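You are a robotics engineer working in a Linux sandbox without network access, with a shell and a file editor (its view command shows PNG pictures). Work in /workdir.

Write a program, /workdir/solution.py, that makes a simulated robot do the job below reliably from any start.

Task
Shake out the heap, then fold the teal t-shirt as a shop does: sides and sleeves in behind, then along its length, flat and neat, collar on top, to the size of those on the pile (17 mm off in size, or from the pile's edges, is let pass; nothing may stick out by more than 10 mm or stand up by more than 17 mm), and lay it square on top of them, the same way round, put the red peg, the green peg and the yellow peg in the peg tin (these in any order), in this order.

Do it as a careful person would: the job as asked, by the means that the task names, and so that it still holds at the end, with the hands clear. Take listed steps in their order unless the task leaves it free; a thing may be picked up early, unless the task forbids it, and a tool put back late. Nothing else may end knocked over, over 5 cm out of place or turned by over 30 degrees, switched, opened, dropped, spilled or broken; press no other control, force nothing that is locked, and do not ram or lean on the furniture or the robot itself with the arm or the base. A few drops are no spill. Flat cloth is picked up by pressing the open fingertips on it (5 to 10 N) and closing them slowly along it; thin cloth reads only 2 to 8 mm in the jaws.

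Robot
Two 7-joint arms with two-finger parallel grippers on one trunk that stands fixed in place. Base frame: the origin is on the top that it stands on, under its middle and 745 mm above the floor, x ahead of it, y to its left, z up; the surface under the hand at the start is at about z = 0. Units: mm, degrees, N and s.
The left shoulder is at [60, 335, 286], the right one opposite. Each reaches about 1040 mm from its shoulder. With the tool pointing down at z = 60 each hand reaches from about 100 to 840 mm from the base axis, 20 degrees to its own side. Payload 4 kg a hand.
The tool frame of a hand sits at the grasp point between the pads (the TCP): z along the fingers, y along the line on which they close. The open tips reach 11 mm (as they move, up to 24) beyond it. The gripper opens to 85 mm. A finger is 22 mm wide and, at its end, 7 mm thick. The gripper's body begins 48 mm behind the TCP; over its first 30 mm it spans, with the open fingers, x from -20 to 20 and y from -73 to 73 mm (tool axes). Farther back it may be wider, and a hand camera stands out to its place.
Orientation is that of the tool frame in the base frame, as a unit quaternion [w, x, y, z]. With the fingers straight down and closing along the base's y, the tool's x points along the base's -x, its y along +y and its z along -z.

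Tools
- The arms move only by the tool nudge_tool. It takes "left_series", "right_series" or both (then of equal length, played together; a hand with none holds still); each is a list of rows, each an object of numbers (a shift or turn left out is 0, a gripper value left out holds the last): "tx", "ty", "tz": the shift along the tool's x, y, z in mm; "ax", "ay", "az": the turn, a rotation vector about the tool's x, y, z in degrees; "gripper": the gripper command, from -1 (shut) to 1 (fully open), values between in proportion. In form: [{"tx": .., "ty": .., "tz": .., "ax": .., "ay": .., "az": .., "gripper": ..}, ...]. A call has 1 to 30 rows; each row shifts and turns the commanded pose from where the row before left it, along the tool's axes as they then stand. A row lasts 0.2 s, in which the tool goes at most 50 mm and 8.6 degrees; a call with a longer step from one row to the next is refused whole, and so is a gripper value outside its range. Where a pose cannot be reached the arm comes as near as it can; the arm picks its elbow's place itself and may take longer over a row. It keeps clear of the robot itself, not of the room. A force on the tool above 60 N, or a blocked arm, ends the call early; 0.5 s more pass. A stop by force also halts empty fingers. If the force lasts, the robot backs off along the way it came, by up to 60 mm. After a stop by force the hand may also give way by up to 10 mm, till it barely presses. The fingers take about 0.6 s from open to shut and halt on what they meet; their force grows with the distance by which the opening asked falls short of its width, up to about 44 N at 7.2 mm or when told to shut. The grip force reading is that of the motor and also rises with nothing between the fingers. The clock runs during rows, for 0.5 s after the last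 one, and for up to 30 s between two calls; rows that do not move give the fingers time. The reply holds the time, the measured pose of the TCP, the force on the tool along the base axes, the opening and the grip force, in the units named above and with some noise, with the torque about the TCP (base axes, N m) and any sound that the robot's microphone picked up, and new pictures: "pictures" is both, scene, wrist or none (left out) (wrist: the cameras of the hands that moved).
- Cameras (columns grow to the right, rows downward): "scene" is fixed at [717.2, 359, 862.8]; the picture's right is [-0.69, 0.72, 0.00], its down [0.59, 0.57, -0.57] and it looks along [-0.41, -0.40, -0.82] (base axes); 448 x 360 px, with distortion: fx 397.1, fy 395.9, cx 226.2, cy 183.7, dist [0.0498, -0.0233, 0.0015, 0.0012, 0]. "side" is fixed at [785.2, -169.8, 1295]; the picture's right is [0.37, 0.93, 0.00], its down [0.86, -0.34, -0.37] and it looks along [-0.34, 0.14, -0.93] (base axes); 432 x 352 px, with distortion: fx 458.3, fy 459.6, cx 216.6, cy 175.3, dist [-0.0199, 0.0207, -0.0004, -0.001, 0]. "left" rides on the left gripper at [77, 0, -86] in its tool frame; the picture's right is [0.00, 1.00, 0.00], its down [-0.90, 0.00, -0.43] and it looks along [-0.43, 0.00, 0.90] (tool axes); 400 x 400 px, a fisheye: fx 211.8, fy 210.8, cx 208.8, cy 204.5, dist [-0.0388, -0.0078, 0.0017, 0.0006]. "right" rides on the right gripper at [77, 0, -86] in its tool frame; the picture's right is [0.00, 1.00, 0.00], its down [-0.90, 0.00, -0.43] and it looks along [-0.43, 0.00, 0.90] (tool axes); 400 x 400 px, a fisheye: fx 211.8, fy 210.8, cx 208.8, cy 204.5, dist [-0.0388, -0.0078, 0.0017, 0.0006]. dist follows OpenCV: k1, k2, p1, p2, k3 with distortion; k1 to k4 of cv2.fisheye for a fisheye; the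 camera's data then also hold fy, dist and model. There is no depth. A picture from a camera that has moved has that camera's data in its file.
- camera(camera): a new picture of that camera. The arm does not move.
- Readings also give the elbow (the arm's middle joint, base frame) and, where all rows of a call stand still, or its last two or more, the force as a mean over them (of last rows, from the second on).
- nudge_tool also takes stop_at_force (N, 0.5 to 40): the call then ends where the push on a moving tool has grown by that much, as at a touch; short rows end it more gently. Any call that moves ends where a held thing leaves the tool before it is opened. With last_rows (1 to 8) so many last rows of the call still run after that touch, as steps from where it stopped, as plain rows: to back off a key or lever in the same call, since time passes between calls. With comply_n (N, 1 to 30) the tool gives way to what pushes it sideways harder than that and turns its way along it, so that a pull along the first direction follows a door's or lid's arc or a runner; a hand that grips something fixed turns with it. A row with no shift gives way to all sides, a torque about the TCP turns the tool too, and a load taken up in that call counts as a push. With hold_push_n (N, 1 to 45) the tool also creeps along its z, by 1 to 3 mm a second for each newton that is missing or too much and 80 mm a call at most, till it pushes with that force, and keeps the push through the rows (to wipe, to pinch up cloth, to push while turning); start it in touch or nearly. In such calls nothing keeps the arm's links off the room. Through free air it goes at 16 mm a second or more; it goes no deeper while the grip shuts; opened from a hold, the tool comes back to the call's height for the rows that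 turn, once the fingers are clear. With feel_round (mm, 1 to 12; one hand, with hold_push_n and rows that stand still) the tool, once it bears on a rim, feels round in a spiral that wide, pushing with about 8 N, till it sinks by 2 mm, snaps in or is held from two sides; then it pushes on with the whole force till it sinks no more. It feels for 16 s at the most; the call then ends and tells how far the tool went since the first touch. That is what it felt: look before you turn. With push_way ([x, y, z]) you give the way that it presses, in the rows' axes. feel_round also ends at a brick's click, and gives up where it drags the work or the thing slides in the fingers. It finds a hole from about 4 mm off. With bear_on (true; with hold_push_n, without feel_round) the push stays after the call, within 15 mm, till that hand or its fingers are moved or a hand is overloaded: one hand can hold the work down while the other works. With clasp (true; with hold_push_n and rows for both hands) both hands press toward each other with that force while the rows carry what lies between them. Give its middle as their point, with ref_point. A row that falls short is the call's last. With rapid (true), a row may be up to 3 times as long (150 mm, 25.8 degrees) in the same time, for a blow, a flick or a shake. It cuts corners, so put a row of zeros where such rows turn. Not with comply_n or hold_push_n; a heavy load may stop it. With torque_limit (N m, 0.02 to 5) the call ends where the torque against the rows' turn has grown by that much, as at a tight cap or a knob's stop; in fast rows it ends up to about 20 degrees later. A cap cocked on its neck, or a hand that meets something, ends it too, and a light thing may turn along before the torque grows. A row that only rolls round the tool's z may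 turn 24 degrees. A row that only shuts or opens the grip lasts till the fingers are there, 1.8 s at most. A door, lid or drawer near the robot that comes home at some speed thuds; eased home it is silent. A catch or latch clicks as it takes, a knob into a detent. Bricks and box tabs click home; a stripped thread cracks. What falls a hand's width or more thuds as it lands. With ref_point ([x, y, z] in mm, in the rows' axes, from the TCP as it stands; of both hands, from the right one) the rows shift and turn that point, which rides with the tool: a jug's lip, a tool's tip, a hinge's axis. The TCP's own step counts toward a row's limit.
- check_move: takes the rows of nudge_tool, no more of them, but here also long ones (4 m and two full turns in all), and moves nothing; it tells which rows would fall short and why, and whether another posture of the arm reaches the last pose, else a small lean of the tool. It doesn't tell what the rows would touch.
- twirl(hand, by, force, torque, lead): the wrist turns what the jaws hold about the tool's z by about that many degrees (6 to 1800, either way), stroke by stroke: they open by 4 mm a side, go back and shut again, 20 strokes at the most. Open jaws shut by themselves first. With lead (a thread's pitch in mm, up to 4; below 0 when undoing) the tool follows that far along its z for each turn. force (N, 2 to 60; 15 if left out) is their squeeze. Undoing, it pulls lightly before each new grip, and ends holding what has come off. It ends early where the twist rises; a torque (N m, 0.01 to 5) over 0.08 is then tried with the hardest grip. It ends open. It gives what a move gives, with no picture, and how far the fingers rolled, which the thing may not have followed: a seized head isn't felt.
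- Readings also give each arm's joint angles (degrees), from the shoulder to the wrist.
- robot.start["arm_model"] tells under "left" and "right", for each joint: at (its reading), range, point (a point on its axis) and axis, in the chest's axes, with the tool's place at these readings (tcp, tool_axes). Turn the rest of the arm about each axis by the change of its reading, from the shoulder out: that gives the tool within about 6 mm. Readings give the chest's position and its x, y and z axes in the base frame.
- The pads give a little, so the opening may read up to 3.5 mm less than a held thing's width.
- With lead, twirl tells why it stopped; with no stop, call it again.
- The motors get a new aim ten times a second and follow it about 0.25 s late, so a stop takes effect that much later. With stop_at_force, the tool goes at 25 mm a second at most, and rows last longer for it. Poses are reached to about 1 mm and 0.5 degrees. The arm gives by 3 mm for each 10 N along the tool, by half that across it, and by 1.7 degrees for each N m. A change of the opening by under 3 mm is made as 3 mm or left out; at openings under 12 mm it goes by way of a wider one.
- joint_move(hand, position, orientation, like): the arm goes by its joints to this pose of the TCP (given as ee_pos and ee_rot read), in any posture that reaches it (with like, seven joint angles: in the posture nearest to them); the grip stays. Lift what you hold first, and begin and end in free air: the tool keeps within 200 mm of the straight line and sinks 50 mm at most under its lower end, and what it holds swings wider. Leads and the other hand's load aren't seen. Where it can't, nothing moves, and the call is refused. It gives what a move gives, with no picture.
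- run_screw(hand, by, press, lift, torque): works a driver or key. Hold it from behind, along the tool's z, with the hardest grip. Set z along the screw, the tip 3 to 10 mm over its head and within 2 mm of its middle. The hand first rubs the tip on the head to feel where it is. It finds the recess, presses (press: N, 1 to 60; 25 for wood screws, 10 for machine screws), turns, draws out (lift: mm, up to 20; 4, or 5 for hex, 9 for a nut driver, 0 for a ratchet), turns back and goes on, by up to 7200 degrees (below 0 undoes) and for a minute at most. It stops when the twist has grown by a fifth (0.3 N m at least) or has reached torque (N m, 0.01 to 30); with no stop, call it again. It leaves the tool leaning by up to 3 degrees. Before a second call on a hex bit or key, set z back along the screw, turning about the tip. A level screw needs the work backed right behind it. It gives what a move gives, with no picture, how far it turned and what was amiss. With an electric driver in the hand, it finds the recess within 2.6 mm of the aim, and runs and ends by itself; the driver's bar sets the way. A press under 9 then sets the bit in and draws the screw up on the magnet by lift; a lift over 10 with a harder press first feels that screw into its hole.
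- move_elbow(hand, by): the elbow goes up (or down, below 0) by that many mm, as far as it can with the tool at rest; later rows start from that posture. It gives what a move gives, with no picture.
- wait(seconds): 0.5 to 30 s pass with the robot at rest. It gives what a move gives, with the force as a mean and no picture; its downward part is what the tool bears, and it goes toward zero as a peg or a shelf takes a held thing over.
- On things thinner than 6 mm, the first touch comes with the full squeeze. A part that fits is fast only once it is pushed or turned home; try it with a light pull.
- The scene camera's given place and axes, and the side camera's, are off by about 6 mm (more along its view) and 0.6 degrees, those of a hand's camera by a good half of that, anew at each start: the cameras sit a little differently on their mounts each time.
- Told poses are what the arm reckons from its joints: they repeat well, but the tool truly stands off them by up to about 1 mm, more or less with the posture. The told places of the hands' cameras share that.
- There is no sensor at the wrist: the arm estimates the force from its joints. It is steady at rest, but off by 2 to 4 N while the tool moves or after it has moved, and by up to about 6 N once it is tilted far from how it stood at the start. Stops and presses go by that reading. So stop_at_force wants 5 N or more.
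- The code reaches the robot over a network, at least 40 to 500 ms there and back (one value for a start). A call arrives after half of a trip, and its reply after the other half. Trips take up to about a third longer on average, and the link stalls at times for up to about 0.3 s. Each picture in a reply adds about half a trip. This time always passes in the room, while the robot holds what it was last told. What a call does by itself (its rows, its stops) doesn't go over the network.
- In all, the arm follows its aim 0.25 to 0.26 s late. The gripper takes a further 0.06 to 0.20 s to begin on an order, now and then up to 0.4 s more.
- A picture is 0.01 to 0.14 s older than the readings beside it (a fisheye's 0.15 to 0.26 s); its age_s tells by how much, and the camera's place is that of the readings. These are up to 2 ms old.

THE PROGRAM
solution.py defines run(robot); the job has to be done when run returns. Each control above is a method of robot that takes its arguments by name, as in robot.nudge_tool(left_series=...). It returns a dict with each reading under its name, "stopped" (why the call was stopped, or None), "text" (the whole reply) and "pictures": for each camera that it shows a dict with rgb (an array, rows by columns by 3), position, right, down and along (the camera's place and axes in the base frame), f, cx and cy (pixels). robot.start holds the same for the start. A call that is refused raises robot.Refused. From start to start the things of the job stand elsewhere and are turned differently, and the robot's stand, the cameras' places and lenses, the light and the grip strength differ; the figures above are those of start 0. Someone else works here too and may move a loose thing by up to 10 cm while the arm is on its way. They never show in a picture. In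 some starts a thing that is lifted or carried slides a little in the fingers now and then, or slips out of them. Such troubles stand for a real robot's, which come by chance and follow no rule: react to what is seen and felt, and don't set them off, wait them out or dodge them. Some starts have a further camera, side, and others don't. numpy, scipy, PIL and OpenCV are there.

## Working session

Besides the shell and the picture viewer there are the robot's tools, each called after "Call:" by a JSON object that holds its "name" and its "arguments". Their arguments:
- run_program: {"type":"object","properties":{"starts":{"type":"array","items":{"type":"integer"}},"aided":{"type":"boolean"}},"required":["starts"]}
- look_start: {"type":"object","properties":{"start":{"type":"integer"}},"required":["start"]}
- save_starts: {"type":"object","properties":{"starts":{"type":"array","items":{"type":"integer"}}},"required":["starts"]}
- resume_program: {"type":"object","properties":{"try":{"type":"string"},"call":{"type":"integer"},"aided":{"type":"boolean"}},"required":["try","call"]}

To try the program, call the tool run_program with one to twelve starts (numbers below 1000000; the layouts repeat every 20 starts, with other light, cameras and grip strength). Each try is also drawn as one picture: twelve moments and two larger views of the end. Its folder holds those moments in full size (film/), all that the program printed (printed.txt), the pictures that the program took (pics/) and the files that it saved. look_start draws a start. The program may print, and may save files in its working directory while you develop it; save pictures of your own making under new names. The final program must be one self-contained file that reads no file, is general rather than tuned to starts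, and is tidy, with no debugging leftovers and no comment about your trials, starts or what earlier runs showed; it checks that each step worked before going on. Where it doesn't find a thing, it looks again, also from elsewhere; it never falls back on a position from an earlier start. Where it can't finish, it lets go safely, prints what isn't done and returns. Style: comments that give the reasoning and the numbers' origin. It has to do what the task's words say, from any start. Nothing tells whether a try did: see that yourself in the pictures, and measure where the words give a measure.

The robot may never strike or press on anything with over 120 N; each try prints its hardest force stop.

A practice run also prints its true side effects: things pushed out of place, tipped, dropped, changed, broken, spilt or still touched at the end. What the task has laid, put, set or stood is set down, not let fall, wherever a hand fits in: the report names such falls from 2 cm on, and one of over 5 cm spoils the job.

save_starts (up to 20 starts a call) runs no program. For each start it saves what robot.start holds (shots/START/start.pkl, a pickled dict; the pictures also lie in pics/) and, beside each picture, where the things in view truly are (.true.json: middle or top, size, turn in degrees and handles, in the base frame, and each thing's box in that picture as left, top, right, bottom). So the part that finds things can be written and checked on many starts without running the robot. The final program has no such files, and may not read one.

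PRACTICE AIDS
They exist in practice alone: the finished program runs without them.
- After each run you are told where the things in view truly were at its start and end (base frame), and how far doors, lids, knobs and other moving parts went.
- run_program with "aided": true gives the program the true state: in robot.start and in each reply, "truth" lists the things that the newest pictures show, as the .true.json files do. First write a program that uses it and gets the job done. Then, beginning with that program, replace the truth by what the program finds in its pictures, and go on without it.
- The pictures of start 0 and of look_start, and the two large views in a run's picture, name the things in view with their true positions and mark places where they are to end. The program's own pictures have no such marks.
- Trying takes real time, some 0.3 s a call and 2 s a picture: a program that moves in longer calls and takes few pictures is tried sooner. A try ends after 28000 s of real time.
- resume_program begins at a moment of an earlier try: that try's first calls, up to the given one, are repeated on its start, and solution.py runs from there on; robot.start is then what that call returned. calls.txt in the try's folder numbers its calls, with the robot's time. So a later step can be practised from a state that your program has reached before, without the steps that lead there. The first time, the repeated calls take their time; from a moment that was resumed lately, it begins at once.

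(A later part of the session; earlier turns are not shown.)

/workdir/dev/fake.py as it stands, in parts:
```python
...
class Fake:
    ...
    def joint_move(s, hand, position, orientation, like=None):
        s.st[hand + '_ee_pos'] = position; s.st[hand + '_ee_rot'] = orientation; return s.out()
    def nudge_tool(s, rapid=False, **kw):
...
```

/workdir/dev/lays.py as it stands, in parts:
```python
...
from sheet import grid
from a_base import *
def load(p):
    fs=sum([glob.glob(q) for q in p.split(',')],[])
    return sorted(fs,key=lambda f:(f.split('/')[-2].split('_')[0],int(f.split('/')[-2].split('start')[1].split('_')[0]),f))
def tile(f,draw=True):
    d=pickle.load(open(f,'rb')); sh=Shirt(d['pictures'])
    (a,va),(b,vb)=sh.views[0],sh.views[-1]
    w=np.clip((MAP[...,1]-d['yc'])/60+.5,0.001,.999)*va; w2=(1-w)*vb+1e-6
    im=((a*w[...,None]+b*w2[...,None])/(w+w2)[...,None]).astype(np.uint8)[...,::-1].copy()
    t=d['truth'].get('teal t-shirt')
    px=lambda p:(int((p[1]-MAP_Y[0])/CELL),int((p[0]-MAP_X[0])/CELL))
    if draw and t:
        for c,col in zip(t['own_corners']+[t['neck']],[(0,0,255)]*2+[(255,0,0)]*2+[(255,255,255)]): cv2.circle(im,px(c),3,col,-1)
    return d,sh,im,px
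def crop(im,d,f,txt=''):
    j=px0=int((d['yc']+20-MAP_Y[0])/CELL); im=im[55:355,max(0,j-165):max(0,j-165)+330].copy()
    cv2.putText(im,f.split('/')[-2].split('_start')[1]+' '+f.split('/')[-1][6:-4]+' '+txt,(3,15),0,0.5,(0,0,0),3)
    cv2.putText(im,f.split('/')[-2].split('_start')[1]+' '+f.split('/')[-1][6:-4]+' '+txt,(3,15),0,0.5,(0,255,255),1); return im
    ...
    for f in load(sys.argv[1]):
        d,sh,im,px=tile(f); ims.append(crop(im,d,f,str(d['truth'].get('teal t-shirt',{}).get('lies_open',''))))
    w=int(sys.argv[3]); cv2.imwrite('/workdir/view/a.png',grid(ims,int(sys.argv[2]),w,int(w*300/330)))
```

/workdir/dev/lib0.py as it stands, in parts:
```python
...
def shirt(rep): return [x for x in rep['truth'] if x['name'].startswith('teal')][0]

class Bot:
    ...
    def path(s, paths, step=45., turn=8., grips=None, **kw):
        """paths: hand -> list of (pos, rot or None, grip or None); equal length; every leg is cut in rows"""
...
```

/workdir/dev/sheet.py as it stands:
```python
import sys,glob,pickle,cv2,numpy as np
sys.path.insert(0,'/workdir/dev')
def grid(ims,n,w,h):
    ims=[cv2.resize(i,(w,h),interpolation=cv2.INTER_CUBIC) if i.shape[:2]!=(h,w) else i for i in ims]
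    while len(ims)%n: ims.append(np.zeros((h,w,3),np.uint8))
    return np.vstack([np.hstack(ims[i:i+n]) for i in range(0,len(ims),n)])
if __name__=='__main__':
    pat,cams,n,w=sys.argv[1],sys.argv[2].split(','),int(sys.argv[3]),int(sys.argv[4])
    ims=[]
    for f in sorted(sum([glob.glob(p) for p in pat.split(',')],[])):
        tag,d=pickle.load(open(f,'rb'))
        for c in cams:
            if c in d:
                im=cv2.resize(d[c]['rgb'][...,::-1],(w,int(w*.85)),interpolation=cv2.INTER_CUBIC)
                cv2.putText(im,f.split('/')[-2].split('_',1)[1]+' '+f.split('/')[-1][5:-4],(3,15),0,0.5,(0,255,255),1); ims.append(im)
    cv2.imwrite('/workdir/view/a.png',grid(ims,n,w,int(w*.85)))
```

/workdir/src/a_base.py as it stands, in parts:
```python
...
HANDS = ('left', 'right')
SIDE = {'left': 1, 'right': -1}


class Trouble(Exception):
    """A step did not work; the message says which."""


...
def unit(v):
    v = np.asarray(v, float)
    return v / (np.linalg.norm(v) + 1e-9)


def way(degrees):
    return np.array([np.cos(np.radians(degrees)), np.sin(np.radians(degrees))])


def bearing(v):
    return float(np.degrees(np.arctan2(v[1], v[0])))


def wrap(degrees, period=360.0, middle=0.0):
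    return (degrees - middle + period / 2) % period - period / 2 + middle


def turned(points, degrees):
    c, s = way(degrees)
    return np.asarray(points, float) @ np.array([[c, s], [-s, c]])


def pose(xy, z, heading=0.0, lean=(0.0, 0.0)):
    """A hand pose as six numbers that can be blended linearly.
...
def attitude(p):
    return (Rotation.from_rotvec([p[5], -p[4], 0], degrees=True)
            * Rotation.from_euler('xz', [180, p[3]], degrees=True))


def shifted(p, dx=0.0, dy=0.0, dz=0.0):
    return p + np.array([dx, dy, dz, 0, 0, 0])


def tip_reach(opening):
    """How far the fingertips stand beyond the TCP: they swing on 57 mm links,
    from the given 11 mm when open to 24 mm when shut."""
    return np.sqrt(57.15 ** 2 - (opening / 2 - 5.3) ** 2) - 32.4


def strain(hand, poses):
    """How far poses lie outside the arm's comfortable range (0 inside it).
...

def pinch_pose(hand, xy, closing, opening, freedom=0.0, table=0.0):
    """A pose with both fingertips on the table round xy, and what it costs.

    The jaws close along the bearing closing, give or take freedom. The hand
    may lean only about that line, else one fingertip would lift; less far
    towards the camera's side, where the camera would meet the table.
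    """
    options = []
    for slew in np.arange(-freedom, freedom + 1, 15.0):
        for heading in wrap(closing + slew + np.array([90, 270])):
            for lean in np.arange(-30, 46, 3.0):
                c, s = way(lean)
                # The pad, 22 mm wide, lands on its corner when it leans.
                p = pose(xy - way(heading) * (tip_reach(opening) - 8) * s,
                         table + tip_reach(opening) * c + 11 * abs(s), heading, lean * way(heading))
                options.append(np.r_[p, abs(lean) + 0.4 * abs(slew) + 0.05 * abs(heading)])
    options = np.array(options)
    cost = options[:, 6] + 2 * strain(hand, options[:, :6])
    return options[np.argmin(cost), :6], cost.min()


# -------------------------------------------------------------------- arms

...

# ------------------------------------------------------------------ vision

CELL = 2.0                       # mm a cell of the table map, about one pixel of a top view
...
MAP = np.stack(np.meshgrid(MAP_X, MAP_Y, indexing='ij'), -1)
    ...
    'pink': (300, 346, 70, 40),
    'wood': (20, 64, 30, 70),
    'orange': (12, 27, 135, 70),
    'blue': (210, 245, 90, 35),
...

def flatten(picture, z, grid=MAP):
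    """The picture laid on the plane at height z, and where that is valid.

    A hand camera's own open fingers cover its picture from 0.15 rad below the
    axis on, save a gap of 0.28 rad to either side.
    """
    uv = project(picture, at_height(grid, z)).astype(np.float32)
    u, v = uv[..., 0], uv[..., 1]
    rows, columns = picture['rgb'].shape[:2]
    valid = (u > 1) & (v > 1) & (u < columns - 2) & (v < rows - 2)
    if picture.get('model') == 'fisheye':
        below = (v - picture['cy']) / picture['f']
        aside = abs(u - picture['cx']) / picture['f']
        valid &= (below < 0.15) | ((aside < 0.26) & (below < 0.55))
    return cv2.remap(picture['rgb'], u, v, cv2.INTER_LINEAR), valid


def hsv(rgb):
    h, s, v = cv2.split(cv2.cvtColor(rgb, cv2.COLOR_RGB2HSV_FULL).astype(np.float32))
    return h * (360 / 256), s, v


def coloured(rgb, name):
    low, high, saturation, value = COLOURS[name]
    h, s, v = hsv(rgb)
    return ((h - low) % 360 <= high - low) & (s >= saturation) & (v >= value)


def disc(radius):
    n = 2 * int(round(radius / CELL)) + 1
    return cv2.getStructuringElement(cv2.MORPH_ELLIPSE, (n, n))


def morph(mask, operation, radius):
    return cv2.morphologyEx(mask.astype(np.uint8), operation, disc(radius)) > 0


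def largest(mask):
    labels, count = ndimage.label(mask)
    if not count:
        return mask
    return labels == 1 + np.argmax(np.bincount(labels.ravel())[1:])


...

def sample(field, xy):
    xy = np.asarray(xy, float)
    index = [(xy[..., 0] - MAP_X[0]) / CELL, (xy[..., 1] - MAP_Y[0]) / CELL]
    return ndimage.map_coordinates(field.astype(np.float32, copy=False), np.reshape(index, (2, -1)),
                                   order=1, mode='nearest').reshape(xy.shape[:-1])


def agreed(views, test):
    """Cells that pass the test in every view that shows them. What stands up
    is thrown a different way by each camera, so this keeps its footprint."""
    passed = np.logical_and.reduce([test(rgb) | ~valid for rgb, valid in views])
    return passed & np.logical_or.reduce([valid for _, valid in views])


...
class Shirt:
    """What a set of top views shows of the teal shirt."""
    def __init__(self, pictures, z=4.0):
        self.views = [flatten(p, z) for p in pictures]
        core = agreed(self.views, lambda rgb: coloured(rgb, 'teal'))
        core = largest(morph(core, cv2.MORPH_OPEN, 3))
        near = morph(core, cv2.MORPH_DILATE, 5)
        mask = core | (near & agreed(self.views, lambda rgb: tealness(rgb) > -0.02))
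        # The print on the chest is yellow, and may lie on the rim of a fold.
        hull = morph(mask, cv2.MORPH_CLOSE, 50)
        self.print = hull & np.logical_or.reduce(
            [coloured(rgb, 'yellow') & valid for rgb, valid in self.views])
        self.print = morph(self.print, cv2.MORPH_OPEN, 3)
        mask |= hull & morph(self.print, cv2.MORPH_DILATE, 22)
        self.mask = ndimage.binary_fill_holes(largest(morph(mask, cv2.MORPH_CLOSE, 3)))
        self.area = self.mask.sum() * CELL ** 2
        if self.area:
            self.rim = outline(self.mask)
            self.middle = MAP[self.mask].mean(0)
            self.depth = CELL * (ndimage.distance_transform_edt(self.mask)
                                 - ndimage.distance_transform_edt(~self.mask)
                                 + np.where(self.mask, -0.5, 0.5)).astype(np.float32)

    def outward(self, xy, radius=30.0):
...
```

View /workdir/view/a.png

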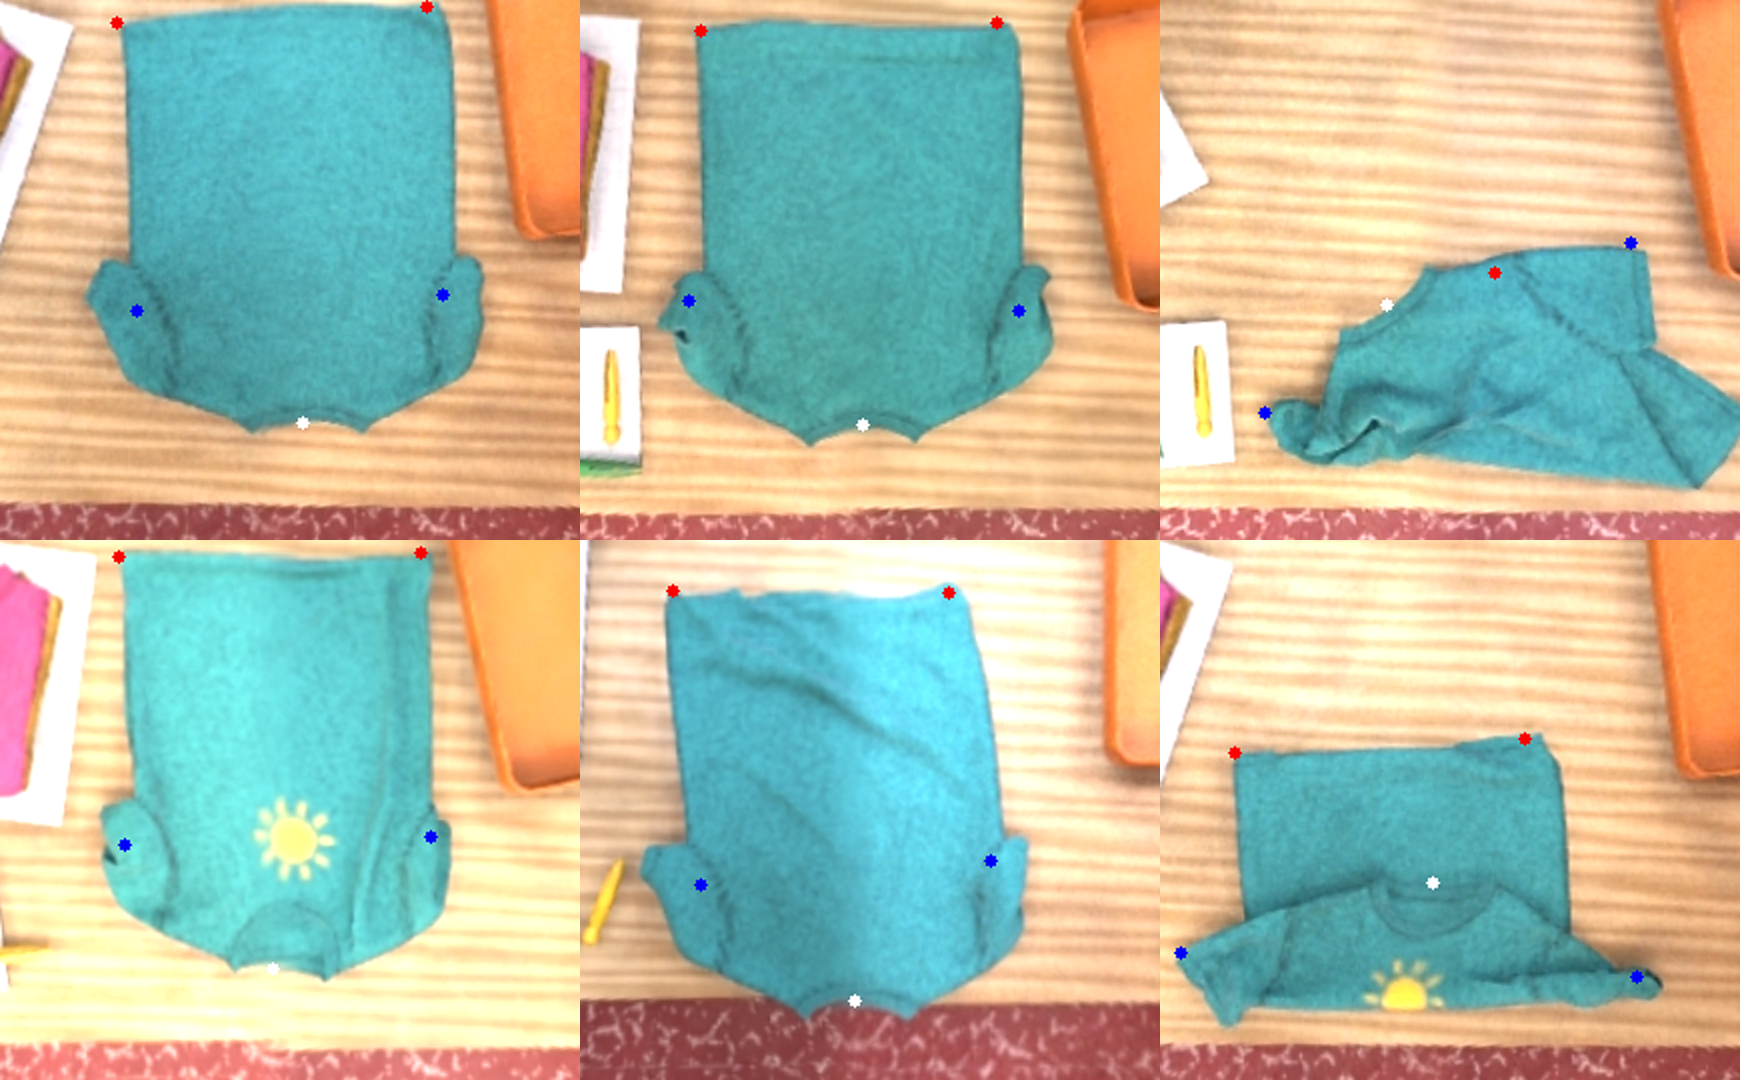

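```bash
cd /workdir && cat > /tmp/t1.py <<'E'
import json,pickle,cv2,numpy as np,sys
sys.path[:0]=['dev','src']
from lays import *
for f in load('runs/004_start*/snap_001_heap.pkl'):
    d=pickle.load(open(f,'rb')); sh=Shirt(d['pictures']); T=d['truth']
    out=[]
    for p in d['pictures']:
        im,v=flatten(p,0); h,s,val=hsv(im)
        ring=v&(sh.depth<-40)&(sh.depth>-90)
        wood=v&(sh.depth<-30)&(abs(MAP[...,1]-sh.middle[1])<130)&(MAP[...,0]>150)&(MAP[...,0]<640)
        tray=v&largest(morph(coloured(im,'orange')&v,cv2.MORPH_OPEN,8))
        pb=T['peg board']; q=turned(MAP-pb['centre'][:2],-pb['yaw']); board=v&(abs(q[...,0])<130)&(abs(q[...,1])<60)
        P=lambda a,m,ps:np.round(np.percentile(a[m],ps)).astype(int).tolist() if m.any() else None
        out.append(f"wood h{P(h,wood,[1,50,99])} s{P(s,wood,[1,50,99])} v{P(val,wood,[1,50])} tray h{P(h,tray,[50,99])} s{P(s,tray,[1,50])} board s{P(s,board,[20,50])}".replace(', ',','))
    print(f.split('/')[1][9:],' | '.join(out))
E
python3 /tmp/t1.py
```

```text
1 wood h[31,32,35] s[80,92,108] v[169,193] tray h[22,25] s[142,182] board s[3,12] | wood h[30,31,38] s[82,98,113] v[213,240] tray h[22,27] s[141,187] board s[10,24]
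2 wood h[32,34,37] s[64,84,111] v[185,217] tray h[22,25] s[140,178] board s[5,24] | wood h[27,31,32] s[46,97,118] v[199,226] tray h[21,25] s[141,189] board s[14,31]
3 wood h[27,30,32] s[74,89,119] v[144,170] tray h[21,24] s[142,184] board s[11,25] | wood h[30,34,35] s[61,78,106] v[150,175] tray h[21,24] s[139,185] board s[10,21]
4 wood h[27,30,31] s[75,90,121] v[149,183] tray h[21,24] s[142,191] board s[11,22] | wood h[27,30,32] s[69,88,116] v[143,176] tray h[20,24] s[143,193] board s[9,25]
5 wood h[32,35,38] s[65,78,93] v[150,172] tray h[22,24] s[143,179] board s[18,30] | wood h[31,32,34] s[84,95,112] v[159,184] tray h[21,25] s[144,192] board s[5,24]
6 wood h[30,34,41] s[52,73,102] v[185,226] tray h[24,27] s[136,167] board s[6,13] | wood h[28,32,39] s[58,78,103] v[176,220] tray h[22,25] s[136,185] board s[6,24]
7 wood h[28,31,42] s[67,90,109] v[223,250] tray h[22,27] s[142,180] board s[0,2] | wood h[35,39,156] s[46,62,83] v[154,177] tray h[22,25] s[136,180] board s[34,37]
8 wood h[28,31,32] s[66,78,109] v[160,189] tray h[20,22] s[141,161] board s[10,17] | wood h[24,27,28] s[66,85,107] v[181,208] tray h[18,22] s[141,173] board s[11,18]
9 wood h[22,27,30] s[54,72,110] v[161,209] tray h[20,22] s[145,169] board s[17,19] | wood h[25,30,31] s[56,76,107] v[160,209] tray h[20,22] s[136,183] board s[14,19]
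12 wood h[25,28,30] s[67,82,102] v[176,203] tray h[20,22] s[142,174] board s[14,28] | wood h[28,31,35] s[75,90,110] v[154,183] tray h[21,24] s[143,184] board s[6,37]
14 wood h[30,32,34] s[81,95,120] v[155,177] tray h[21,25] s[140,183] board s[11,13] | wood h[27,30,32] s[85,99,116] v[153,176] tray h[21,24] s[140,193] board s[14,17]
```

```bash
cd /workdir && python3 - <<'E'
import re
s=open('src/a_base.py').read()
i=s.index('# -------------------------------------------------------------------- arms')
j=s.index('# ------------------------------------------------------------------ vision')
geo=s[:i]; vis=s[j:]
geo=geo.replace('''def shifted(p,''','''def pointing(p):
    return attitude(p).apply([0, 0, 1])


def shifted(p,''')
a=geo.index('def pinch_pose')
geo=geo[:a]+'''def pinch_pose(hand, xy, closing, opening, freedom=0.0, floor=0.0, then=0.0):
    """A pose with both fingertips on the floor round xy, and what it costs.

    The jaws close along the bearing closing, give or take freedom, and must
    be free to turn by then degrees afterwards. The hand may lean only about
    the line of closing, else one fingertip would lift; less far towards the
    camera's side, where the camera would meet the table.
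    """
    options = []
    for slew in np.arange(-freedom, freedom + 1, 15.0):
        for heading in wrap(closing + slew + np.array([90, 270])):
            for lean in np.arange(-30, 46, 3.0):
                c, s = way(lean)
                # The pad, 22 mm wide, lands on its corner when it leans.
                p = pose(xy - way(heading) * (tip_reach(opening) - 8) * s,
                         floor + tip_reach(opening) * c + 11 * abs(s), heading, lean * way(heading))
                wound = abs(heading + then + 25 * SIDE[hand])
                options.append(np.r_[p, abs(lean) + 0.4 * abs(slew) + 0.03 * abs(heading + then / 2)
                                     + 2 * max(0, wound - 135)])
    options = np.array(options)
    cost = options[:, 6] + 2 * strain(hand, options[:, :6])
    return options[np.argmin(cost), :6], cost.min()


class Frame:
    """Axes on the table: u along the heading, v to the left of it."""

    def __init__(self, origin, heading):
        self.origin = np.asarray(origin, float)
        self.heading = float(heading)

    def at(self, u, v):
        return self.origin + turned(np.stack(np.broadcast_arrays(u, v), -1), self.heading)

    def local(self, xy):
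        return turned(np.asarray(xy)[..., :2] - self.origin, -self.heading)


'''
open('src/a_geometry.py','w').write(geo)
open('src/b_arms.py','w').write(s[i:j])
open('src/c_vision.py','w').write(vis)
E
rm src/a_base.py
cat > src/b_arms.py <<'E'
# -------------------------------------------------------------------- arms

class Arms:
    """Turns lists of poses into rows, and keeps the latest readings."""

    def __init__(self, robot):
        self.robot = robot
        self.read = robot.start
        self.goal = {}
        self.aim = {}
        for hand in HANDS:
            # The last joint reads about minus the heading, which tells its winding.
            self.goal[hand] = pose((0, 0), 0, -self.read[hand + '_joint angles'][6])
            self.resync(hand)

    def position(self, hand):
        return np.array(self.read[hand + '_ee_pos'], float)

    def rotation(self, hand):
        w, x, y, z = self.read[hand + '_ee_rot']
        return Rotation.from_quat([x, y, z, w])

    def opening(self, hand):
        return self.read[hand + '_gripper_width']

    def force(self, hand):
        return np.array(self.read[hand + '_wrist_force'], float)

    def resync(self, hand):
        """Take the measured pose as the one that the next rows start from."""
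        position, rotation = self.position(hand), self.rotation(hand)
        self.aim[hand] = (position, rotation)
        tool = rotation.apply([0, 0, 1])
        lean = unit(tool[:2]) * np.degrees(np.arccos(np.clip(-tool[2], -1, 1)))
        upright = Rotation.from_rotvec([-lean[1], lean[0], 0], degrees=True) * rotation
        heading = wrap(bearing(upright.apply([1, 0, 0])), middle=self.goal[hand][3])
        self.goal[hand] = pose(position, position[2], heading, lean)

    def repose(self, hand, p):
        """Go to p by the joints, elbow up and the wrist mid-range; by rows
        where the robot finds no way for that."""
        x, y, z, w = attitude(p).as_quat()
        try:
            self.read = self.robot.joint_move(
                hand=hand, position=p[:3].tolist(), orientation=[w, x, y, z],
                like=[25, 25, 0, 95, 0, 65, 0])
            self.goal[hand] = p
            self.resync(hand)
        except self.robot.Refused:
            self.move({hand: [p]})

    def move(self, legs, step=46.0, loaded=False, **options):
        """Play legs together: {hand: [pose or (pose, opening[, rows])]}.

        Rows add to the commanded pose, not to the measured one. In free air
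        the two agree, so the measured pose is taken over to shed drift; a
        loaded hand is bent away from its command, which is then kept. Any
        stop but a touch that was asked for is raised as Trouble.
        """
        rows = {hand: [] for hand in legs}
        for i in range(max(map(len, legs.values()))):
            now = {}
            count = 1
            for hand, path in legs.items():
                leg = path[i] if i < len(path) else self.goal[hand]
                p, opening, least = (leg + (1,))[:3] if isinstance(leg, tuple) else (leg, None, 1)
                start = self.goal[hand]
                turn = np.hypot(p[3] - start[3], np.linalg.norm(p[4:] - start[4:]))
                count = max(count, least, np.linalg.norm(p[:3] - start[:3]) / step, turn / 7.5)
                now[hand] = (start, p, opening)
            count = int(np.ceil(count))
            for hand, (start, p, opening) in now.items():
                for k in range(1, count + 1):
                    rows[hand].append(self.row(hand, start + (p - start) * k / count, opening))
                self.goal[hand] = p
        total = len(next(iter(rows.values())))
        pictures = options.pop('pictures', 'none')
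        for i in range(0, total, 30):
            series = {hand + '_series': rows[hand][i:i + 30] for hand in rows}
            self.read = self.robot.nudge_tool(
                **series, **options, pictures=pictures if i + 30 >= total else 'none')
            if self.read['stopped']:
                break
        for hand in legs:
            astray = np.linalg.norm(self.position(hand) - self.aim[hand][0]) > 12
            if not loaded or astray or self.read['stopped']:
                self.resync(hand)
        if self.read['stopped'] and 'stop_at_force' not in options:
            raise Trouble('a move stopped: %s' % self.read['stopped'])
        return self.read

    def row(self, hand, p, opening):
        position, rotation = self.aim[hand]
        shift = rotation.inv().apply(p[:3] - position)
        turn = (rotation.inv() * attitude(p)).as_rotvec(degrees=True)
        turn *= min(1.0, 8.5 / (np.linalg.norm(turn) + 1e-9))
        self.aim[hand] = (p[:3], rotation * Rotation.from_rotvec(turn, degrees=True))
        row = dict(zip(('tx', 'ty', 'tz', 'ax', 'ay', 'az'), np.r_[shift, turn].round(3).tolist()))
        if opening is not None:
            row['gripper'] = float(np.clip(opening / 42.5 - 1, -1, 1))
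        return row


E
python3 - <<'E'
s=open('/workdir/src/c_vision.py').read()
s=s.replace("    'wood': (20, 64, 30, 70),\n","")
s=s.replace('''def flatten(picture, z, grid=MAP):''','''def balanced(picture):
    """The picture with its colour cast taken out, judged by the table's wood,
    whose red, green and blue stand about as 100 : 83 : 66."""
    rgb = picture['rgb']
    h, s, v = hsv(rgb)
    wood = (h > 15) & (h < 64) & (s > 35) & (s < 135) & (v > 80) & (v < 250)
    if wood.sum() < 2000:
        return picture
    gain = np.array([100, 83, 66]) / np.median(rgb[wood], axis=0)
    gain = np.clip(gain / gain.mean(), 0.85, 1.15)
    return dict(picture, rgb=np.clip(rgb * gain, 0, 255).astype(np.uint8))


def flatten(picture, z, grid=MAP):''')
s=s.replace('''def disc(radius):''','''def wooden(rgb):
    h, s, v = hsv(rgb)
    return (h > 20) & (h < 64) & (s > 48) & (s < 138) & (v > 60)


def disc(radius):''')
s=s.replace('''def sample(field, xy):''','''def signed_depth(mask):
    """How far each cell lies inside the mask (mm); below zero outside it."""
    inside, outside = (cv2.distanceTransform(m.astype(np.uint8), cv2.DIST_L2, 5) for m in (mask, ~mask))
    return (CELL * np.clip(np.where(mask, inside - 0.5, 0.5 - outside), -999, 999)).astype(np.float32)


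def sample(field, xy):''')
s=s.replace('''            self.depth = CELL * (ndimage.distance_transform_edt(self.mask)
                                 - ndimage.distance_transform_edt(~self.mask)
                                 + np.where(self.mask, -0.5, 0.5)).astype(np.float32)
''','''            self.depth = signed_depth(self.mask)
''')
open('/workdir/src/c_vision.py','w').write(s)
E
cat > src/d_table.py <<'E'


class Table:
    """Where the top is bare, and where things stand up from it."""

    def __init__(self):
        self.bare = np.zeros(MAP.shape[:2], bool)
        self.tall = np.zeros(MAP.shape[:2], bool)
        self.known = np.zeros(MAP.shape[:2], bool)

    def update(self, pictures, shirt):
        """What the shirt hides stays as it was last seen; at first it is bare."""
        views = [flatten(p, 0) for p in pictures]
        seen = np.logical_or.reduce([valid for _, valid in views])
        bare = np.logical_or.reduce([wooden(rgb) & valid for rgb, valid in views])
        hidden = morph(shirt.mask | np.logical_or.reduce(
            [coloured(rgb, 'teal') & valid for rgb, valid in views]), cv2.MORPH_DILATE, 10)
        tall = np.zeros_like(bare)
        # The tray's rim, the pile and the tin, each laid on the plane of its top.
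        for name, z in (('orange', 60), ('pink', 50), ('blue', 44)):
            tops = agreed([flatten(p, z) for p in pictures], lambda rgb: coloured(rgb, name))
            tall |= ndimage.binary_fill_holes(morph(tops, cv2.MORPH_OPEN, 8))
        self.bare = np.where(hidden, self.bare | ~self.known, np.where(seen, bare & ~tall, self.bare))
        self.tall = np.where(seen & ~hidden, tall, self.tall)
        self.known |= seen
        free = largest(morph(morph(self.bare, cv2.MORPH_CLOSE, 2), cv2.MORPH_OPEN, 10))
        self.room = signed_depth(free)
        self.headroom = -signed_depth(self.tall)

    def cramped(self, xy, closing, opening):
        """By how many mm a hand that pinches here lacks room: for its fingertips
        on the bare top, and for its knuckles, 30 mm farther out, beside tall things."""
        frame = Frame(xy, closing)
        corners = np.array([[-1], [1]]), np.array([-11, 11])
        tips = frame.at(corners[0] * (opening / 2 + 7), corners[1])
        knuckles = frame.at(corners[0] * (opening / 2 + 30), corners[1] * 1.8)
        return max(0, 4 - sample(self.room, tips).min(), 4 - sample(self.headroom, knuckles).min())

    def lane(self):
        """The frame at the hem's middle in which the open shirt has most room,
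        collar away from the robot and as well within both arms' reach as may be."""
        u = np.array([0, 25, 90, 160, 230, 260, 310, 370, LENGTH])
        v = np.array([160, 180, 160, 160, 160, 195, 205, 165, NECK])
        rim = np.c_[np.r_[u, u], np.r_[v, -v]]
        origins = np.stack(np.meshgrid(np.arange(190, 291, 5.0), np.arange(-300, 301, 5.0)), -1).reshape(-1, 2)
        options = []
        for heading in np.arange(-15, 16, 3.0):
            points = origins[:, None] + turned(rim, heading)
            room = np.minimum(sample(self.room, points), sample(self.headroom, points) - 12)
            cost = ((np.maximum(0, 26 - room) ** 2).sum(1) + 0.5 * heading ** 2
                    + 0.04 * (290 - origins[:, 0]) ** 2 + 0.006 * origins[:, 1] ** 2)
            options.append((cost.min(), heading, origins[np.argmin(cost)]))
        _, heading, origin = min(options, key=lambda option: option[0])
        return Frame(origin, heading)
E
python3 - <<'E'
s=open('/workdir/src/a_geometry.py').read()
s=s.replace('''

class Trouble''','''
# The shirt as it measures when it lies open (mm, from the middle of its hem).
WIDTH = 316.0        # across the body
LENGTH = 422.0       # to the two points of the neck
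NECK = 55.0          # from the middle line to each of them
SLOPE = 0.47         # fall of the shoulders beyond them


class Trouble''',1)
open('/workdir/src/a_geometry.py','w').write(s)
s=open('/workdir/dev/lays.py').read()
s=s.replace("from a_base import *","exec(''.join(open(f).read() for f in sorted(glob.glob('/workdir/src/[a-z]_*.py'))))")
s=s.replace("sh=Shirt(d['pictures'])","d['pictures']=[balanced(p) for p in d['pictures']]; sh=Shirt(d['pictures'])")
open('/workdir/dev/lays.py','w').write(s)
E
cat > /tmp/t2.py <<'E'
import sys,time
sys.path[:0]=['dev','src']
from lays import *
ims=[]
for f in load('runs/004_start*/snap_001_heap.pkl'):
    d,sh,im,px=tile(f); t0=time.time(); T=Table(); T.update(d['pictures'],sh); L=T.lane()
    u = np.array([0, 25, 90, 160, 230, 260, 310, 370, LENGTH]); v = np.array([160, 180, 160, 160, 160, 195, 205, 165, NECK])
    P=L.at(np.r_[u,u[::-1]],np.r_[v,-v[::-1]])
    print(f,L.origin,L.heading,np.round(sample(T.room,P)).astype(int),round(time.time()-t0,2))
    im[(T.room>0)&(T.room<3)]=(0,0,255); im[(T.headroom>0)&(T.headroom<3)]=(255,0,0)
    cv2.polylines(im,[np.array([px(p) for p in P])],True,(0,255,0),1)
    ims.append(im[:,120:700])
cv2.imwrite('view/a.png',grid(ims,3,580,380))
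E
python3 /tmp/t2.py
```

```text
runs/004_start1/snap_001_heap.pkl [280.   0.] 12.0 [ 32  12  32  32  35  34  78 107  34  13  41  89 101  99  70  45   4  14] 0.23
runs/004_start2/snap_001_heap.pkl [275.  25.] 0.0 [34 14 34 32 37 37 83 70 18 20 72 91 98 77 13 18 17 43] 0.2
runs/004_start3/snap_001_heap.pkl [275. -30.] 3.0 [58 38 69 81 92 62 82 89 29 24 66 24 30 54 47 48 29 49] 0.21
runs/004_start4/snap_001_heap.pkl [265.  40.] 6.0 [ 56  36  58  61  69  60 104  99  36  25  63 116 114 131 102  73  26  34] 0.21
runs/004_start5/snap_001_heap.pkl [265.  -5.] 0.0 [ 56  39  64  70  95  93 138  80  28  28  80  41  62 108 106 121 121 146] 0.21
runs/004_start6/snap_001_heap.pkl [270.  20.] 3.0 [ 39  18  37  35  77  94 142  90  31  27  71 107  57  40  27  28   9  28] 0.21
runs/004_start7/snap_001_heap.pkl [275. 210.] 3.0 [ 49  30  47  47  85  98 145  89  30  26  68  23  46  66  40  39  19  37] 0.2
runs/004_start8/snap_001_heap.pkl [210. 260.] -6.0 [ 12   5  11   9  29  24  20  20  38  49 110 130  94  51  47  44  63  42] 0.21
runs/004_start9/snap_001_heap.pkl [230. -30.] 0.0 [ 57  37  57  55  65  60 103  73  23  24  75  41  70 116 129 124  99 117] 0.22
runs/004_start12/snap_001_heap.pkl [270. -80.] 3.0 [ 57  40  70  80  91  68  98  89  31  27  64  25  36  75  93  83  86 114] 0.24
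runs/004_start14/snap_001_heap.pkl [270. -50.] 6.0 [ 60  37  62  68  75  43  61 102  38  27  67  30  34  70  71  59  29  44] 0.25
```

View /workdir/view/a.png

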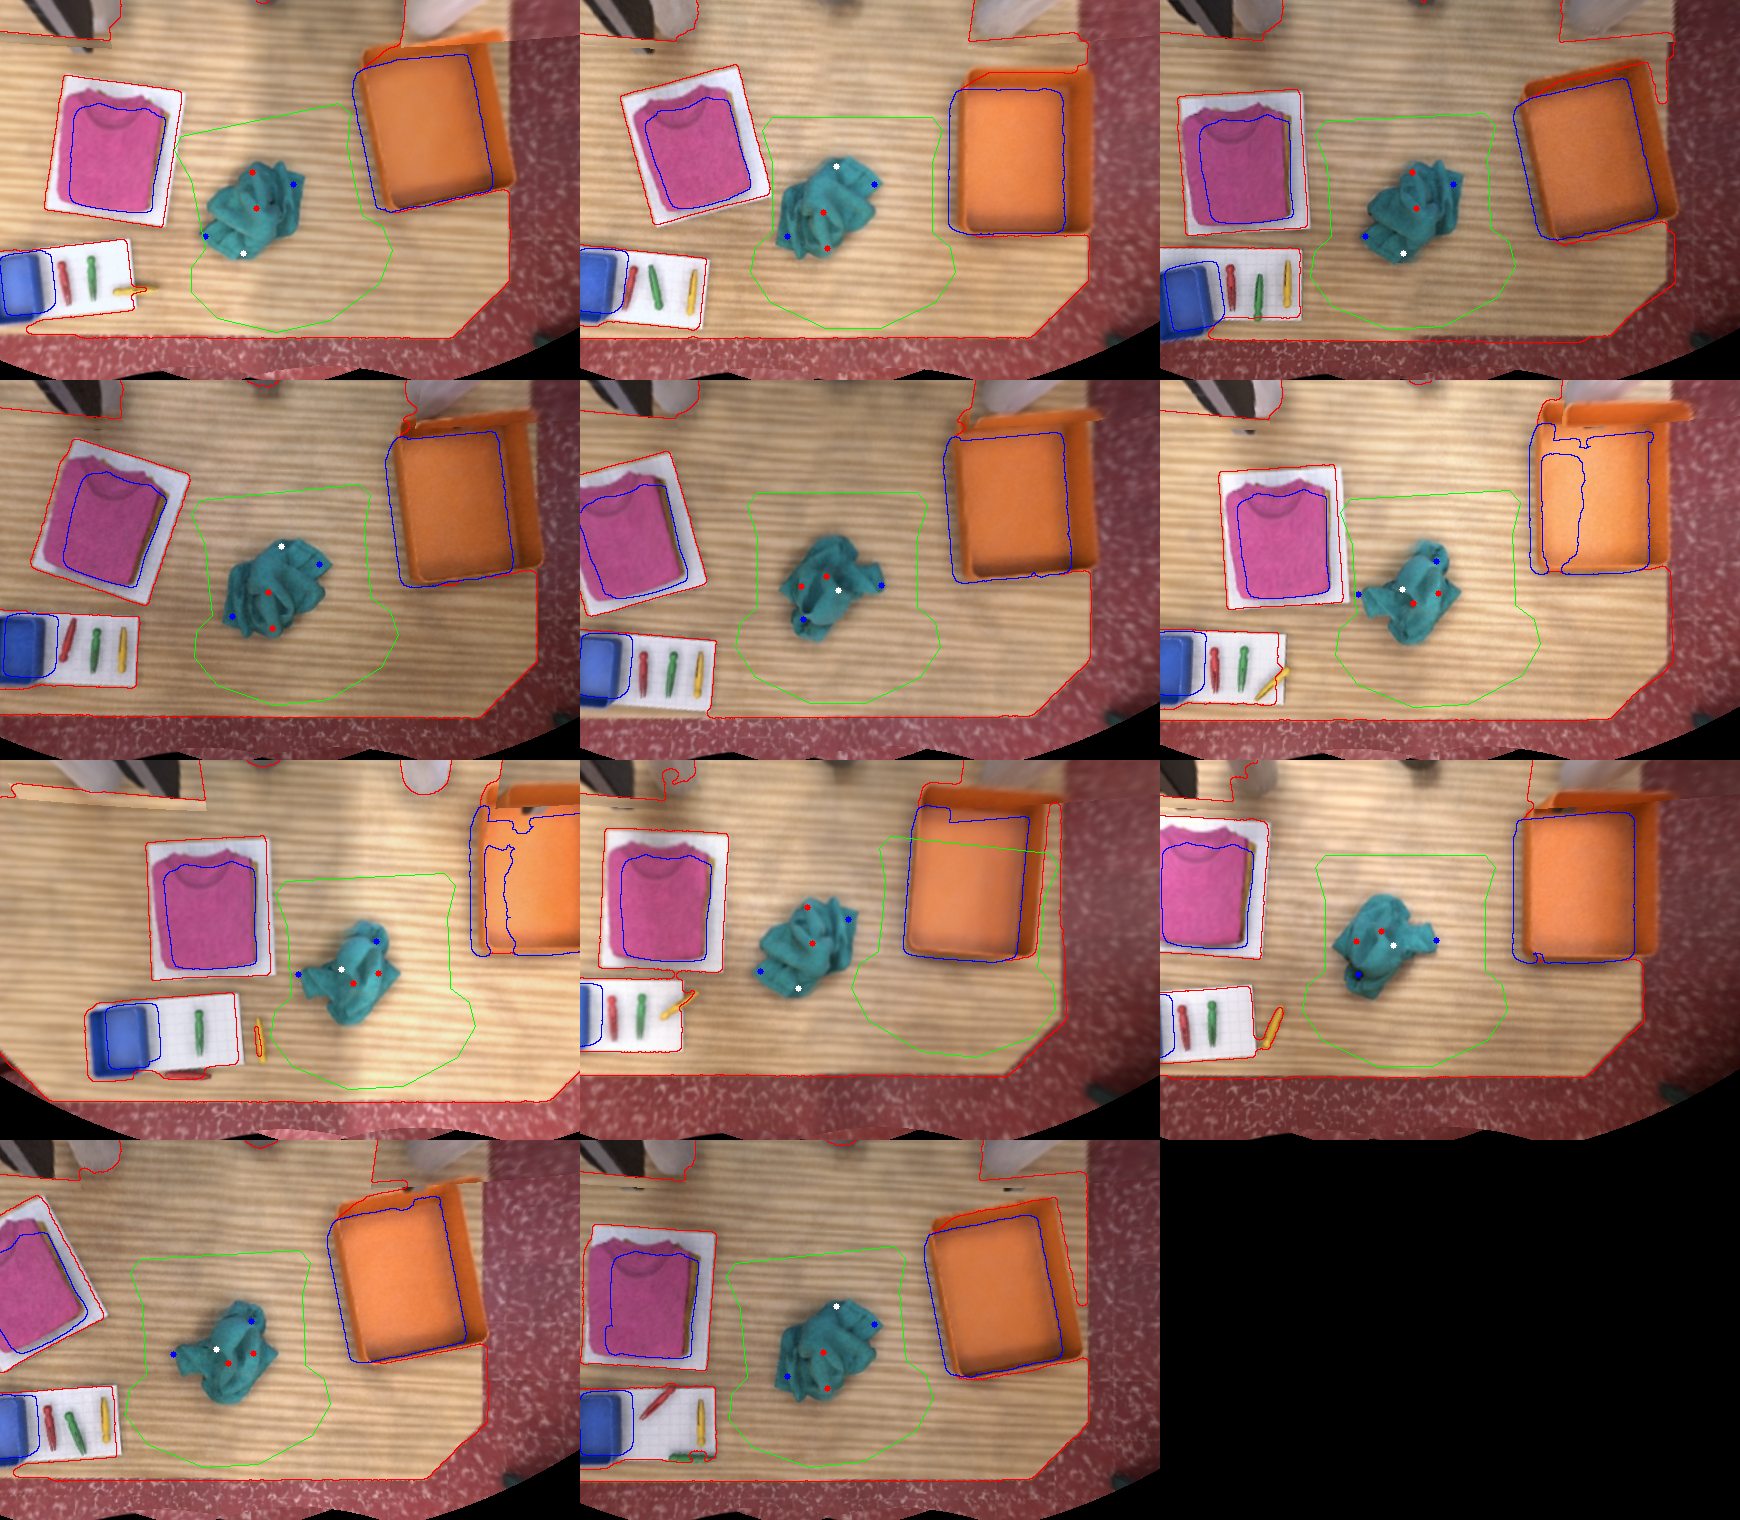

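```bash
cd /workdir && python3 - <<'E'
s=open('/workdir/src/d_table.py').read()
s=s.replace('''        self.bare = np.where(hidden''','''        for name in PEGS:
            peg = np.logical_or.reduce([coloured(rgb, name) & valid for rgb, valid in views])
            bare &= ~morph(morph(peg, cv2.MORPH_OPEN, 2), cv2.MORPH_DILATE, 4)
        self.bare = np.where(hidden''')
s=s.replace('''        rim = np.c_[np.r_[u, u], np.r_[v, -v]]''','''        rim = np.c_[np.tile(u, 3), np.r_[v, -v, 0 * v]]''')
s=s.replace("np.arange(190, 291, 5.0), np.arange(-300, 301, 5.0)","np.arange(200, 291, 5.0), np.arange(-300, 301, 3.0)")
open('/workdir/src/d_table.py','w').write(s)
s=open('/workdir/src/a_geometry.py').read()
s=s.replace("SIDE = {'left': 1, 'right': -1}\n","SIDE = {'left': 1, 'right': -1}\nPEGS = ('red', 'green', 'yellow')\n")
open('/workdir/src/a_geometry.py','w').write(s)
E
cat >> src/c_vision.py <<'E'

    def edge(self, start, direction, reach=330.0):
        """How far from start the cloth last ends along a direction."""
        steps = np.arange(0, reach)
        depth = sample(self.depth, start + steps[:, None] * direction)
        inside = np.flatnonzero(depth > 0)
        return steps[inside[-1]] + min(depth[inside[-1]], 1.0) if len(inside) else 0.0

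    def hem(self):
        """The best fit of the body's lower end, a U of the hem and 150 mm of each
        side: its frame, its width and the mean miss in mm."""
        across = np.linspace(-0.46, 0.46, 15)
        up = np.linspace(15, 150, 10)

        def misses(q):
            frame = Frame(q[:2], q[2])
            rim = frame.at(np.r_[0 * across, up, up], q[3] * np.r_[across, 0 * up + 0.5, 0 * up - 0.5])
            return np.r_[sample(self.depth, rim), 0.5 * (q[3] - np.clip(q[3], WIDTH - 25, WIDTH + 8))]

        guesses = []
        for heading in np.arange(0, 360, 6.0):
            u, v = turned(self.rim, -heading).T
            sides = v[(u > u.min() + 25) & (u < u.min() + 130)]
            if len(sides):
                origin = turned([np.percentile(u, 6), (sides.min() + sides.max()) / 2], heading)
                guesses.append(np.r_[origin, heading, WIDTH - 10])
        guesses.sort(key=lambda q: abs(misses(q)).mean())
        fits = [optimize.least_squares(misses, q, loss='soft_l1', f_scale=4, max_nfev=25).x for q in guesses[:4]]
        best = min(fits, key=lambda q: abs(misses(q)).mean())
        return Frame(best[:2], wrap(best[2])), best[3], abs(misses(best)).mean()
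E
cat >> src/c_vision.py <<'E'

    def spread_out(self, hem):
        """The best fit of the whole open shirt, sleeves aside, starting from its
        hem. Gives a frame whose u runs from the hem's middle to the neck's, and
        the worst faults in mm."""
        across = np.linspace(-0.44, 0.44, 9)
        up = np.linspace(20, 215, 9)
        out = np.array([62, 78, 94, 110, 126])
        notch = np.array([-45, -25, 0, 25, 45])

        def misses(q):
            frame, (width, length, tilt, lopsided) = Frame(q[:2], q[2]), q[3:]
            top = np.r_[out, -out, notch]
            drop = np.r_[SLOPE * (out - NECK), SLOPE * (out - NECK), 17 * (1 - (notch / NECK) ** 2)]
            u = np.r_[tilt * across, up, up, length - drop + lopsided * top / WIDTH]
            v = np.r_[width * across, 0 * up + width / 2, 0 * up - width / 2, top]
            return sample(self.depth, frame.at(u, v))

        fit = optimize.least_squares(misses, np.r_[hem.origin, hem.heading, WIDTH, LENGTH, 0, 0],
                                     loss='soft_l1', f_scale=4, max_nfev=40)
        width, length, tilt, lopsided = fit.x[3:]
        faults = {'narrow': WIDTH - width, 'short': LENGTH - length, 'skew': max(abs(tilt), abs(lopsided)),
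                  'ragged': np.sort(abs(fit.fun))[-4:].mean()}
        return Frame(fit.x[:2], wrap(fit.x[2])), faults

    def creases(self):
        """The share of the cloth, 14 mm in from its rim, on which the shading
        changes sharply: by over 1.1 % a millimetre."""
        inner = (self.depth > 14) & ~morph(self.print, cv2.MORPH_DILATE, 26)
        shares = []
        for rgb, valid in self.views:
            light = np.log(cv2.GaussianBlur(rgb[..., 1:].astype(np.float32).sum(-1), (0, 0), 1.8) + 10)
            steep = np.hypot(*np.gradient(light)) / CELL > 0.011
            if (inner & valid).any():
                shares.append(steep[inner & valid].mean())
        return float(np.mean(shares)) if shares else 1.0
E
cat > /tmp/t3.py <<'E'
import sys,time
sys.path[:0]=['dev','src']
from lays import *
ims=[]
for f in load(sys.argv[1]):
    d,sh,im,px=tile(f); t0=time.time(); F,w,m=sh.hem(); t=d['truth']['teal t-shirt']
    err=min(max(np.linalg.norm(F.at(0,s*k*w/2)-np.array(c[:2])) for k,c in zip((1,-1),t['own_corners'][:2])) for s in (1,-1))
    txt=f'{m:.1f}'; fa=''
    cv2.polylines(im,[np.array([px(p) for p in F.at([150,0,0,150],np.array([1,1,-1,-1])*w/2)])],False,(0,255,0) if m<7 else (0,0,255),1)
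    if m<9:
        G,fa=sh.spread_out(F); cv2.line(im,px(G.at(0,0)),px(G.at(LENGTH,0)),(255,255,255),1); fa={k:round(float(v)) for k,v in fa.items()}
    print(f[9:].replace('/snap_0',' ')[:-4],t['lies_open'],f'miss {m:.1f} w {w:.0f} err {err:.0f} sun {sh.print.sum()*4} cr {sh.creases():.3f}',fa)
    ims.append(crop(im,d,f,txt))
cv2.imwrite('view/a.png',grid(ims,8,240,218))
E
python3 /tmp/t3.py 'runs/004_start*/snap*lay*.pkl'; python3 /tmp/t2.py | grep -E 'start(8|1)/'; python3 /tmp/t3.py 'runs/004_start*/snap*lay*.pkl' >/dev/null
```

```text
start1 04_laytips 0.62 miss 6.3 w 316 err 278 sun 0 cr 0.044 {'narrow': 2, 'short': 146, 'skew': 89, 'ragged': 22}
start1 06_layhem 0.79 miss 1.4 w 307 err 11 sun 724 cr 0.132 {'narrow': 11, 'short': 17, 'skew': 21, 'ragged': 15}
start1 08_layhem 0.84 miss 0.9 w 310 err 11 sun 776 cr 0.071 {'narrow': 7, 'short': 7, 'skew': 13, 'ragged': 9}
start2 04_laytips 0.32 miss 12.3 w 317 err 207 sun 2200 cr 0.192 
start2 06_laytips 0.34 miss 11.6 w 258 err 202 sun 1072 cr 0.301 
start2 08_laytips 0.31 miss 9.0 w 325 err 202 sun 316 cr 0.060 {'narrow': 0, 'short': 261, 'skew': 77, 'ragged': 63}
start3 04_laytips 0.63 miss 4.8 w 300 err 39 sun 0 cr 0.050 {'narrow': 14, 'short': 131, 'skew': 30, 'ragged': 21}
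start3 06_layhem 0.76 miss 3.1 w 295 err 47 sun 1284 cr 0.151 {'narrow': 20, 'short': 27, 'skew': 27, 'ragged': 10}
start3 08_layhem 0.74 miss 5.5 w 291 err 61 sun 1128 cr 0.201 {'narrow': 28, 'short': 24, 'skew': 54, 'ragged': 16}
start3 10_laytips 0.63 miss 7.4 w 268 err 155 sun 0 cr 0.184 {'narrow': 51, 'short': 75, 'skew': 202, 'ragged': 30}
start4 04_laytips 0.63 miss 1.1 w 314 err 24 sun 240 cr 0.149 {'narrow': 1, 'short': 145, 'skew': 17, 'ragged': 25}
start4 06_layhem 0.91 miss 1.4 w 317 err 17 sun 0 cr 0.033 {'narrow': -1, 'short': -2, 'skew': 8, 'ragged': 6}
start4 08_layshoulders 0.86 miss 1.6 w 307 err 15 sun 0 cr 0.069 {'narrow': 13, 'short': -2, 'skew': 15, 'ragged': 12}
start5 04_laytips 0.28 miss 9.3 w 331 err 245 sun 0 cr 0.474 
start5 06_laytips 0.29 miss 11.2 w 269 err 160 sun 0 cr 0.376 
start5 08_laytips 0.45 miss 6.2 w 301 err 33 sun 0 cr 0.288 {'narrow': 63, 'short': 168, 'skew': 294, 'ragged': 52}
start6 04_laytips 0.34 miss 11.5 w 311 err 190 sun 0 cr 0.402 
start6 06_laytips 0.82 miss 2.8 w 304 err 15 sun 736 cr 0.102 {'narrow': 11, 'short': 48, 'skew': 33, 'ragged': 7}
start6 08_layhem 0.8 miss 3.3 w 285 err 10 sun 704 cr 0.113 {'narrow': 27, 'short': 51, 'skew': 38, 'ragged': 9}
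start6 10_layhem 0.44 miss 6.7 w 354 err 197 sun 0 cr 0.132 {'narrow': 109, 'short': 219, 'skew': 195, 'ragged': 56}
start7 04_laytips 0.31 miss 9.7 w 324 err 247 sun 0 cr 0.314 
start7 06_laytips 0.71 miss 2.0 w 282 err 37 sun 0 cr 0.120 {'narrow': 31, 'short': 67, 'skew': 68, 'ragged': 15}
start7 08_layhem 0.79 miss 7.6 w 303 err 97 sun 1020 cr 0.145 {'narrow': 26, 'short': 33, 'skew': 69, 'ragged': 18}
start7 10_laytips 0.55 miss 11.0 w 339 err 293 sun 0 cr 0.124 
start8 04_laytips 0.62 miss 4.1 w 282 err 21 sun 0 cr 0.076 {'narrow': 24, 'short': 122, 'skew': 24, 'ragged': 20}
start8 06_layhem 0.79 miss 3.5 w 287 err 31 sun 976 cr 0.163 {'narrow': 24, 'short': 17, 'skew': 17, 'ragged': 13}
start8 08_layhem 0.88 miss 1.2 w 319 err 7 sun 872 cr 0.057 {'narrow': -3, 'short': 1, 'skew': 2, 'ragged': 7}
start8 10_layshoulders 0.89 miss 1.0 w 322 err 8 sun 1092 cr 0.069 {'narrow': -7, 'short': -2, 'skew': 9, 'ragged': 6}
start9 04_laytips 0.47 miss 8.1 w 291 err 38 sun 0 cr 0.238 {'narrow': 127, 'short': 98, 'skew': 344, 'ragged': 29}
start9 06_laytips 0.69 miss 2.1 w 317 err 22 sun 0 cr 0.137 {'narrow': -1, 'short': 101, 'skew': 6, 'ragged': 14}
start9 08_layhem 0.87 miss 2.6 w 312 err 27 sun 0 cr 0.067 {'narrow': 2, 'short': -2, 'skew': 23, 'ragged': 7}
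start9 10_layshoulders 0.87 miss 2.6 w 313 err 29 sun 0 cr 0.064 {'narrow': 1, 'short': 5, 'skew': 20, 'ragged': 7}
start12 04_laytips 0.52 miss 9.8 w 330 err 226 sun 0 cr 0.211 
start12 06_laytips 0.55 miss 10.4 w 343 err 313 sun 0 cr 0.154 
start12 08_laytips 0.53 miss 10.6 w 341 err 326 sun 0 cr 0.159 
start14 04_laytips 0.54 miss 3.9 w 281 err 25 sun 0 cr 0.274 {'narrow': 32, 'short': 144, 'skew': 39, 'ragged': 22}
start14 06_layhem 0.87 miss 1.3 w 322 err 24 sun 0 cr 0.043 {'narrow': -4, 'short': 6, 'skew': 6, 'ragged': 7}
start14 08_layshoulders 0.67 miss 6.1 w 250 err 66 sun 0 cr 0.141 {'narrow': 76, 'short': 14, 'skew': 50, 'ragged': 19}
runs/004_start1/snap_001_heap.pkl [275.  -3.] 12.0 [ 34  15  34  34  34  30  73 108  35  12  43  68  80  94  66  41   0  10] 0.3
runs/004_start8/snap_001_heap.pkl [220. -54.] 0.0 [ 35  13  27  23  37  52 100  76  25  23  75  29  17  23  21  17  -6  11] 0.31
```

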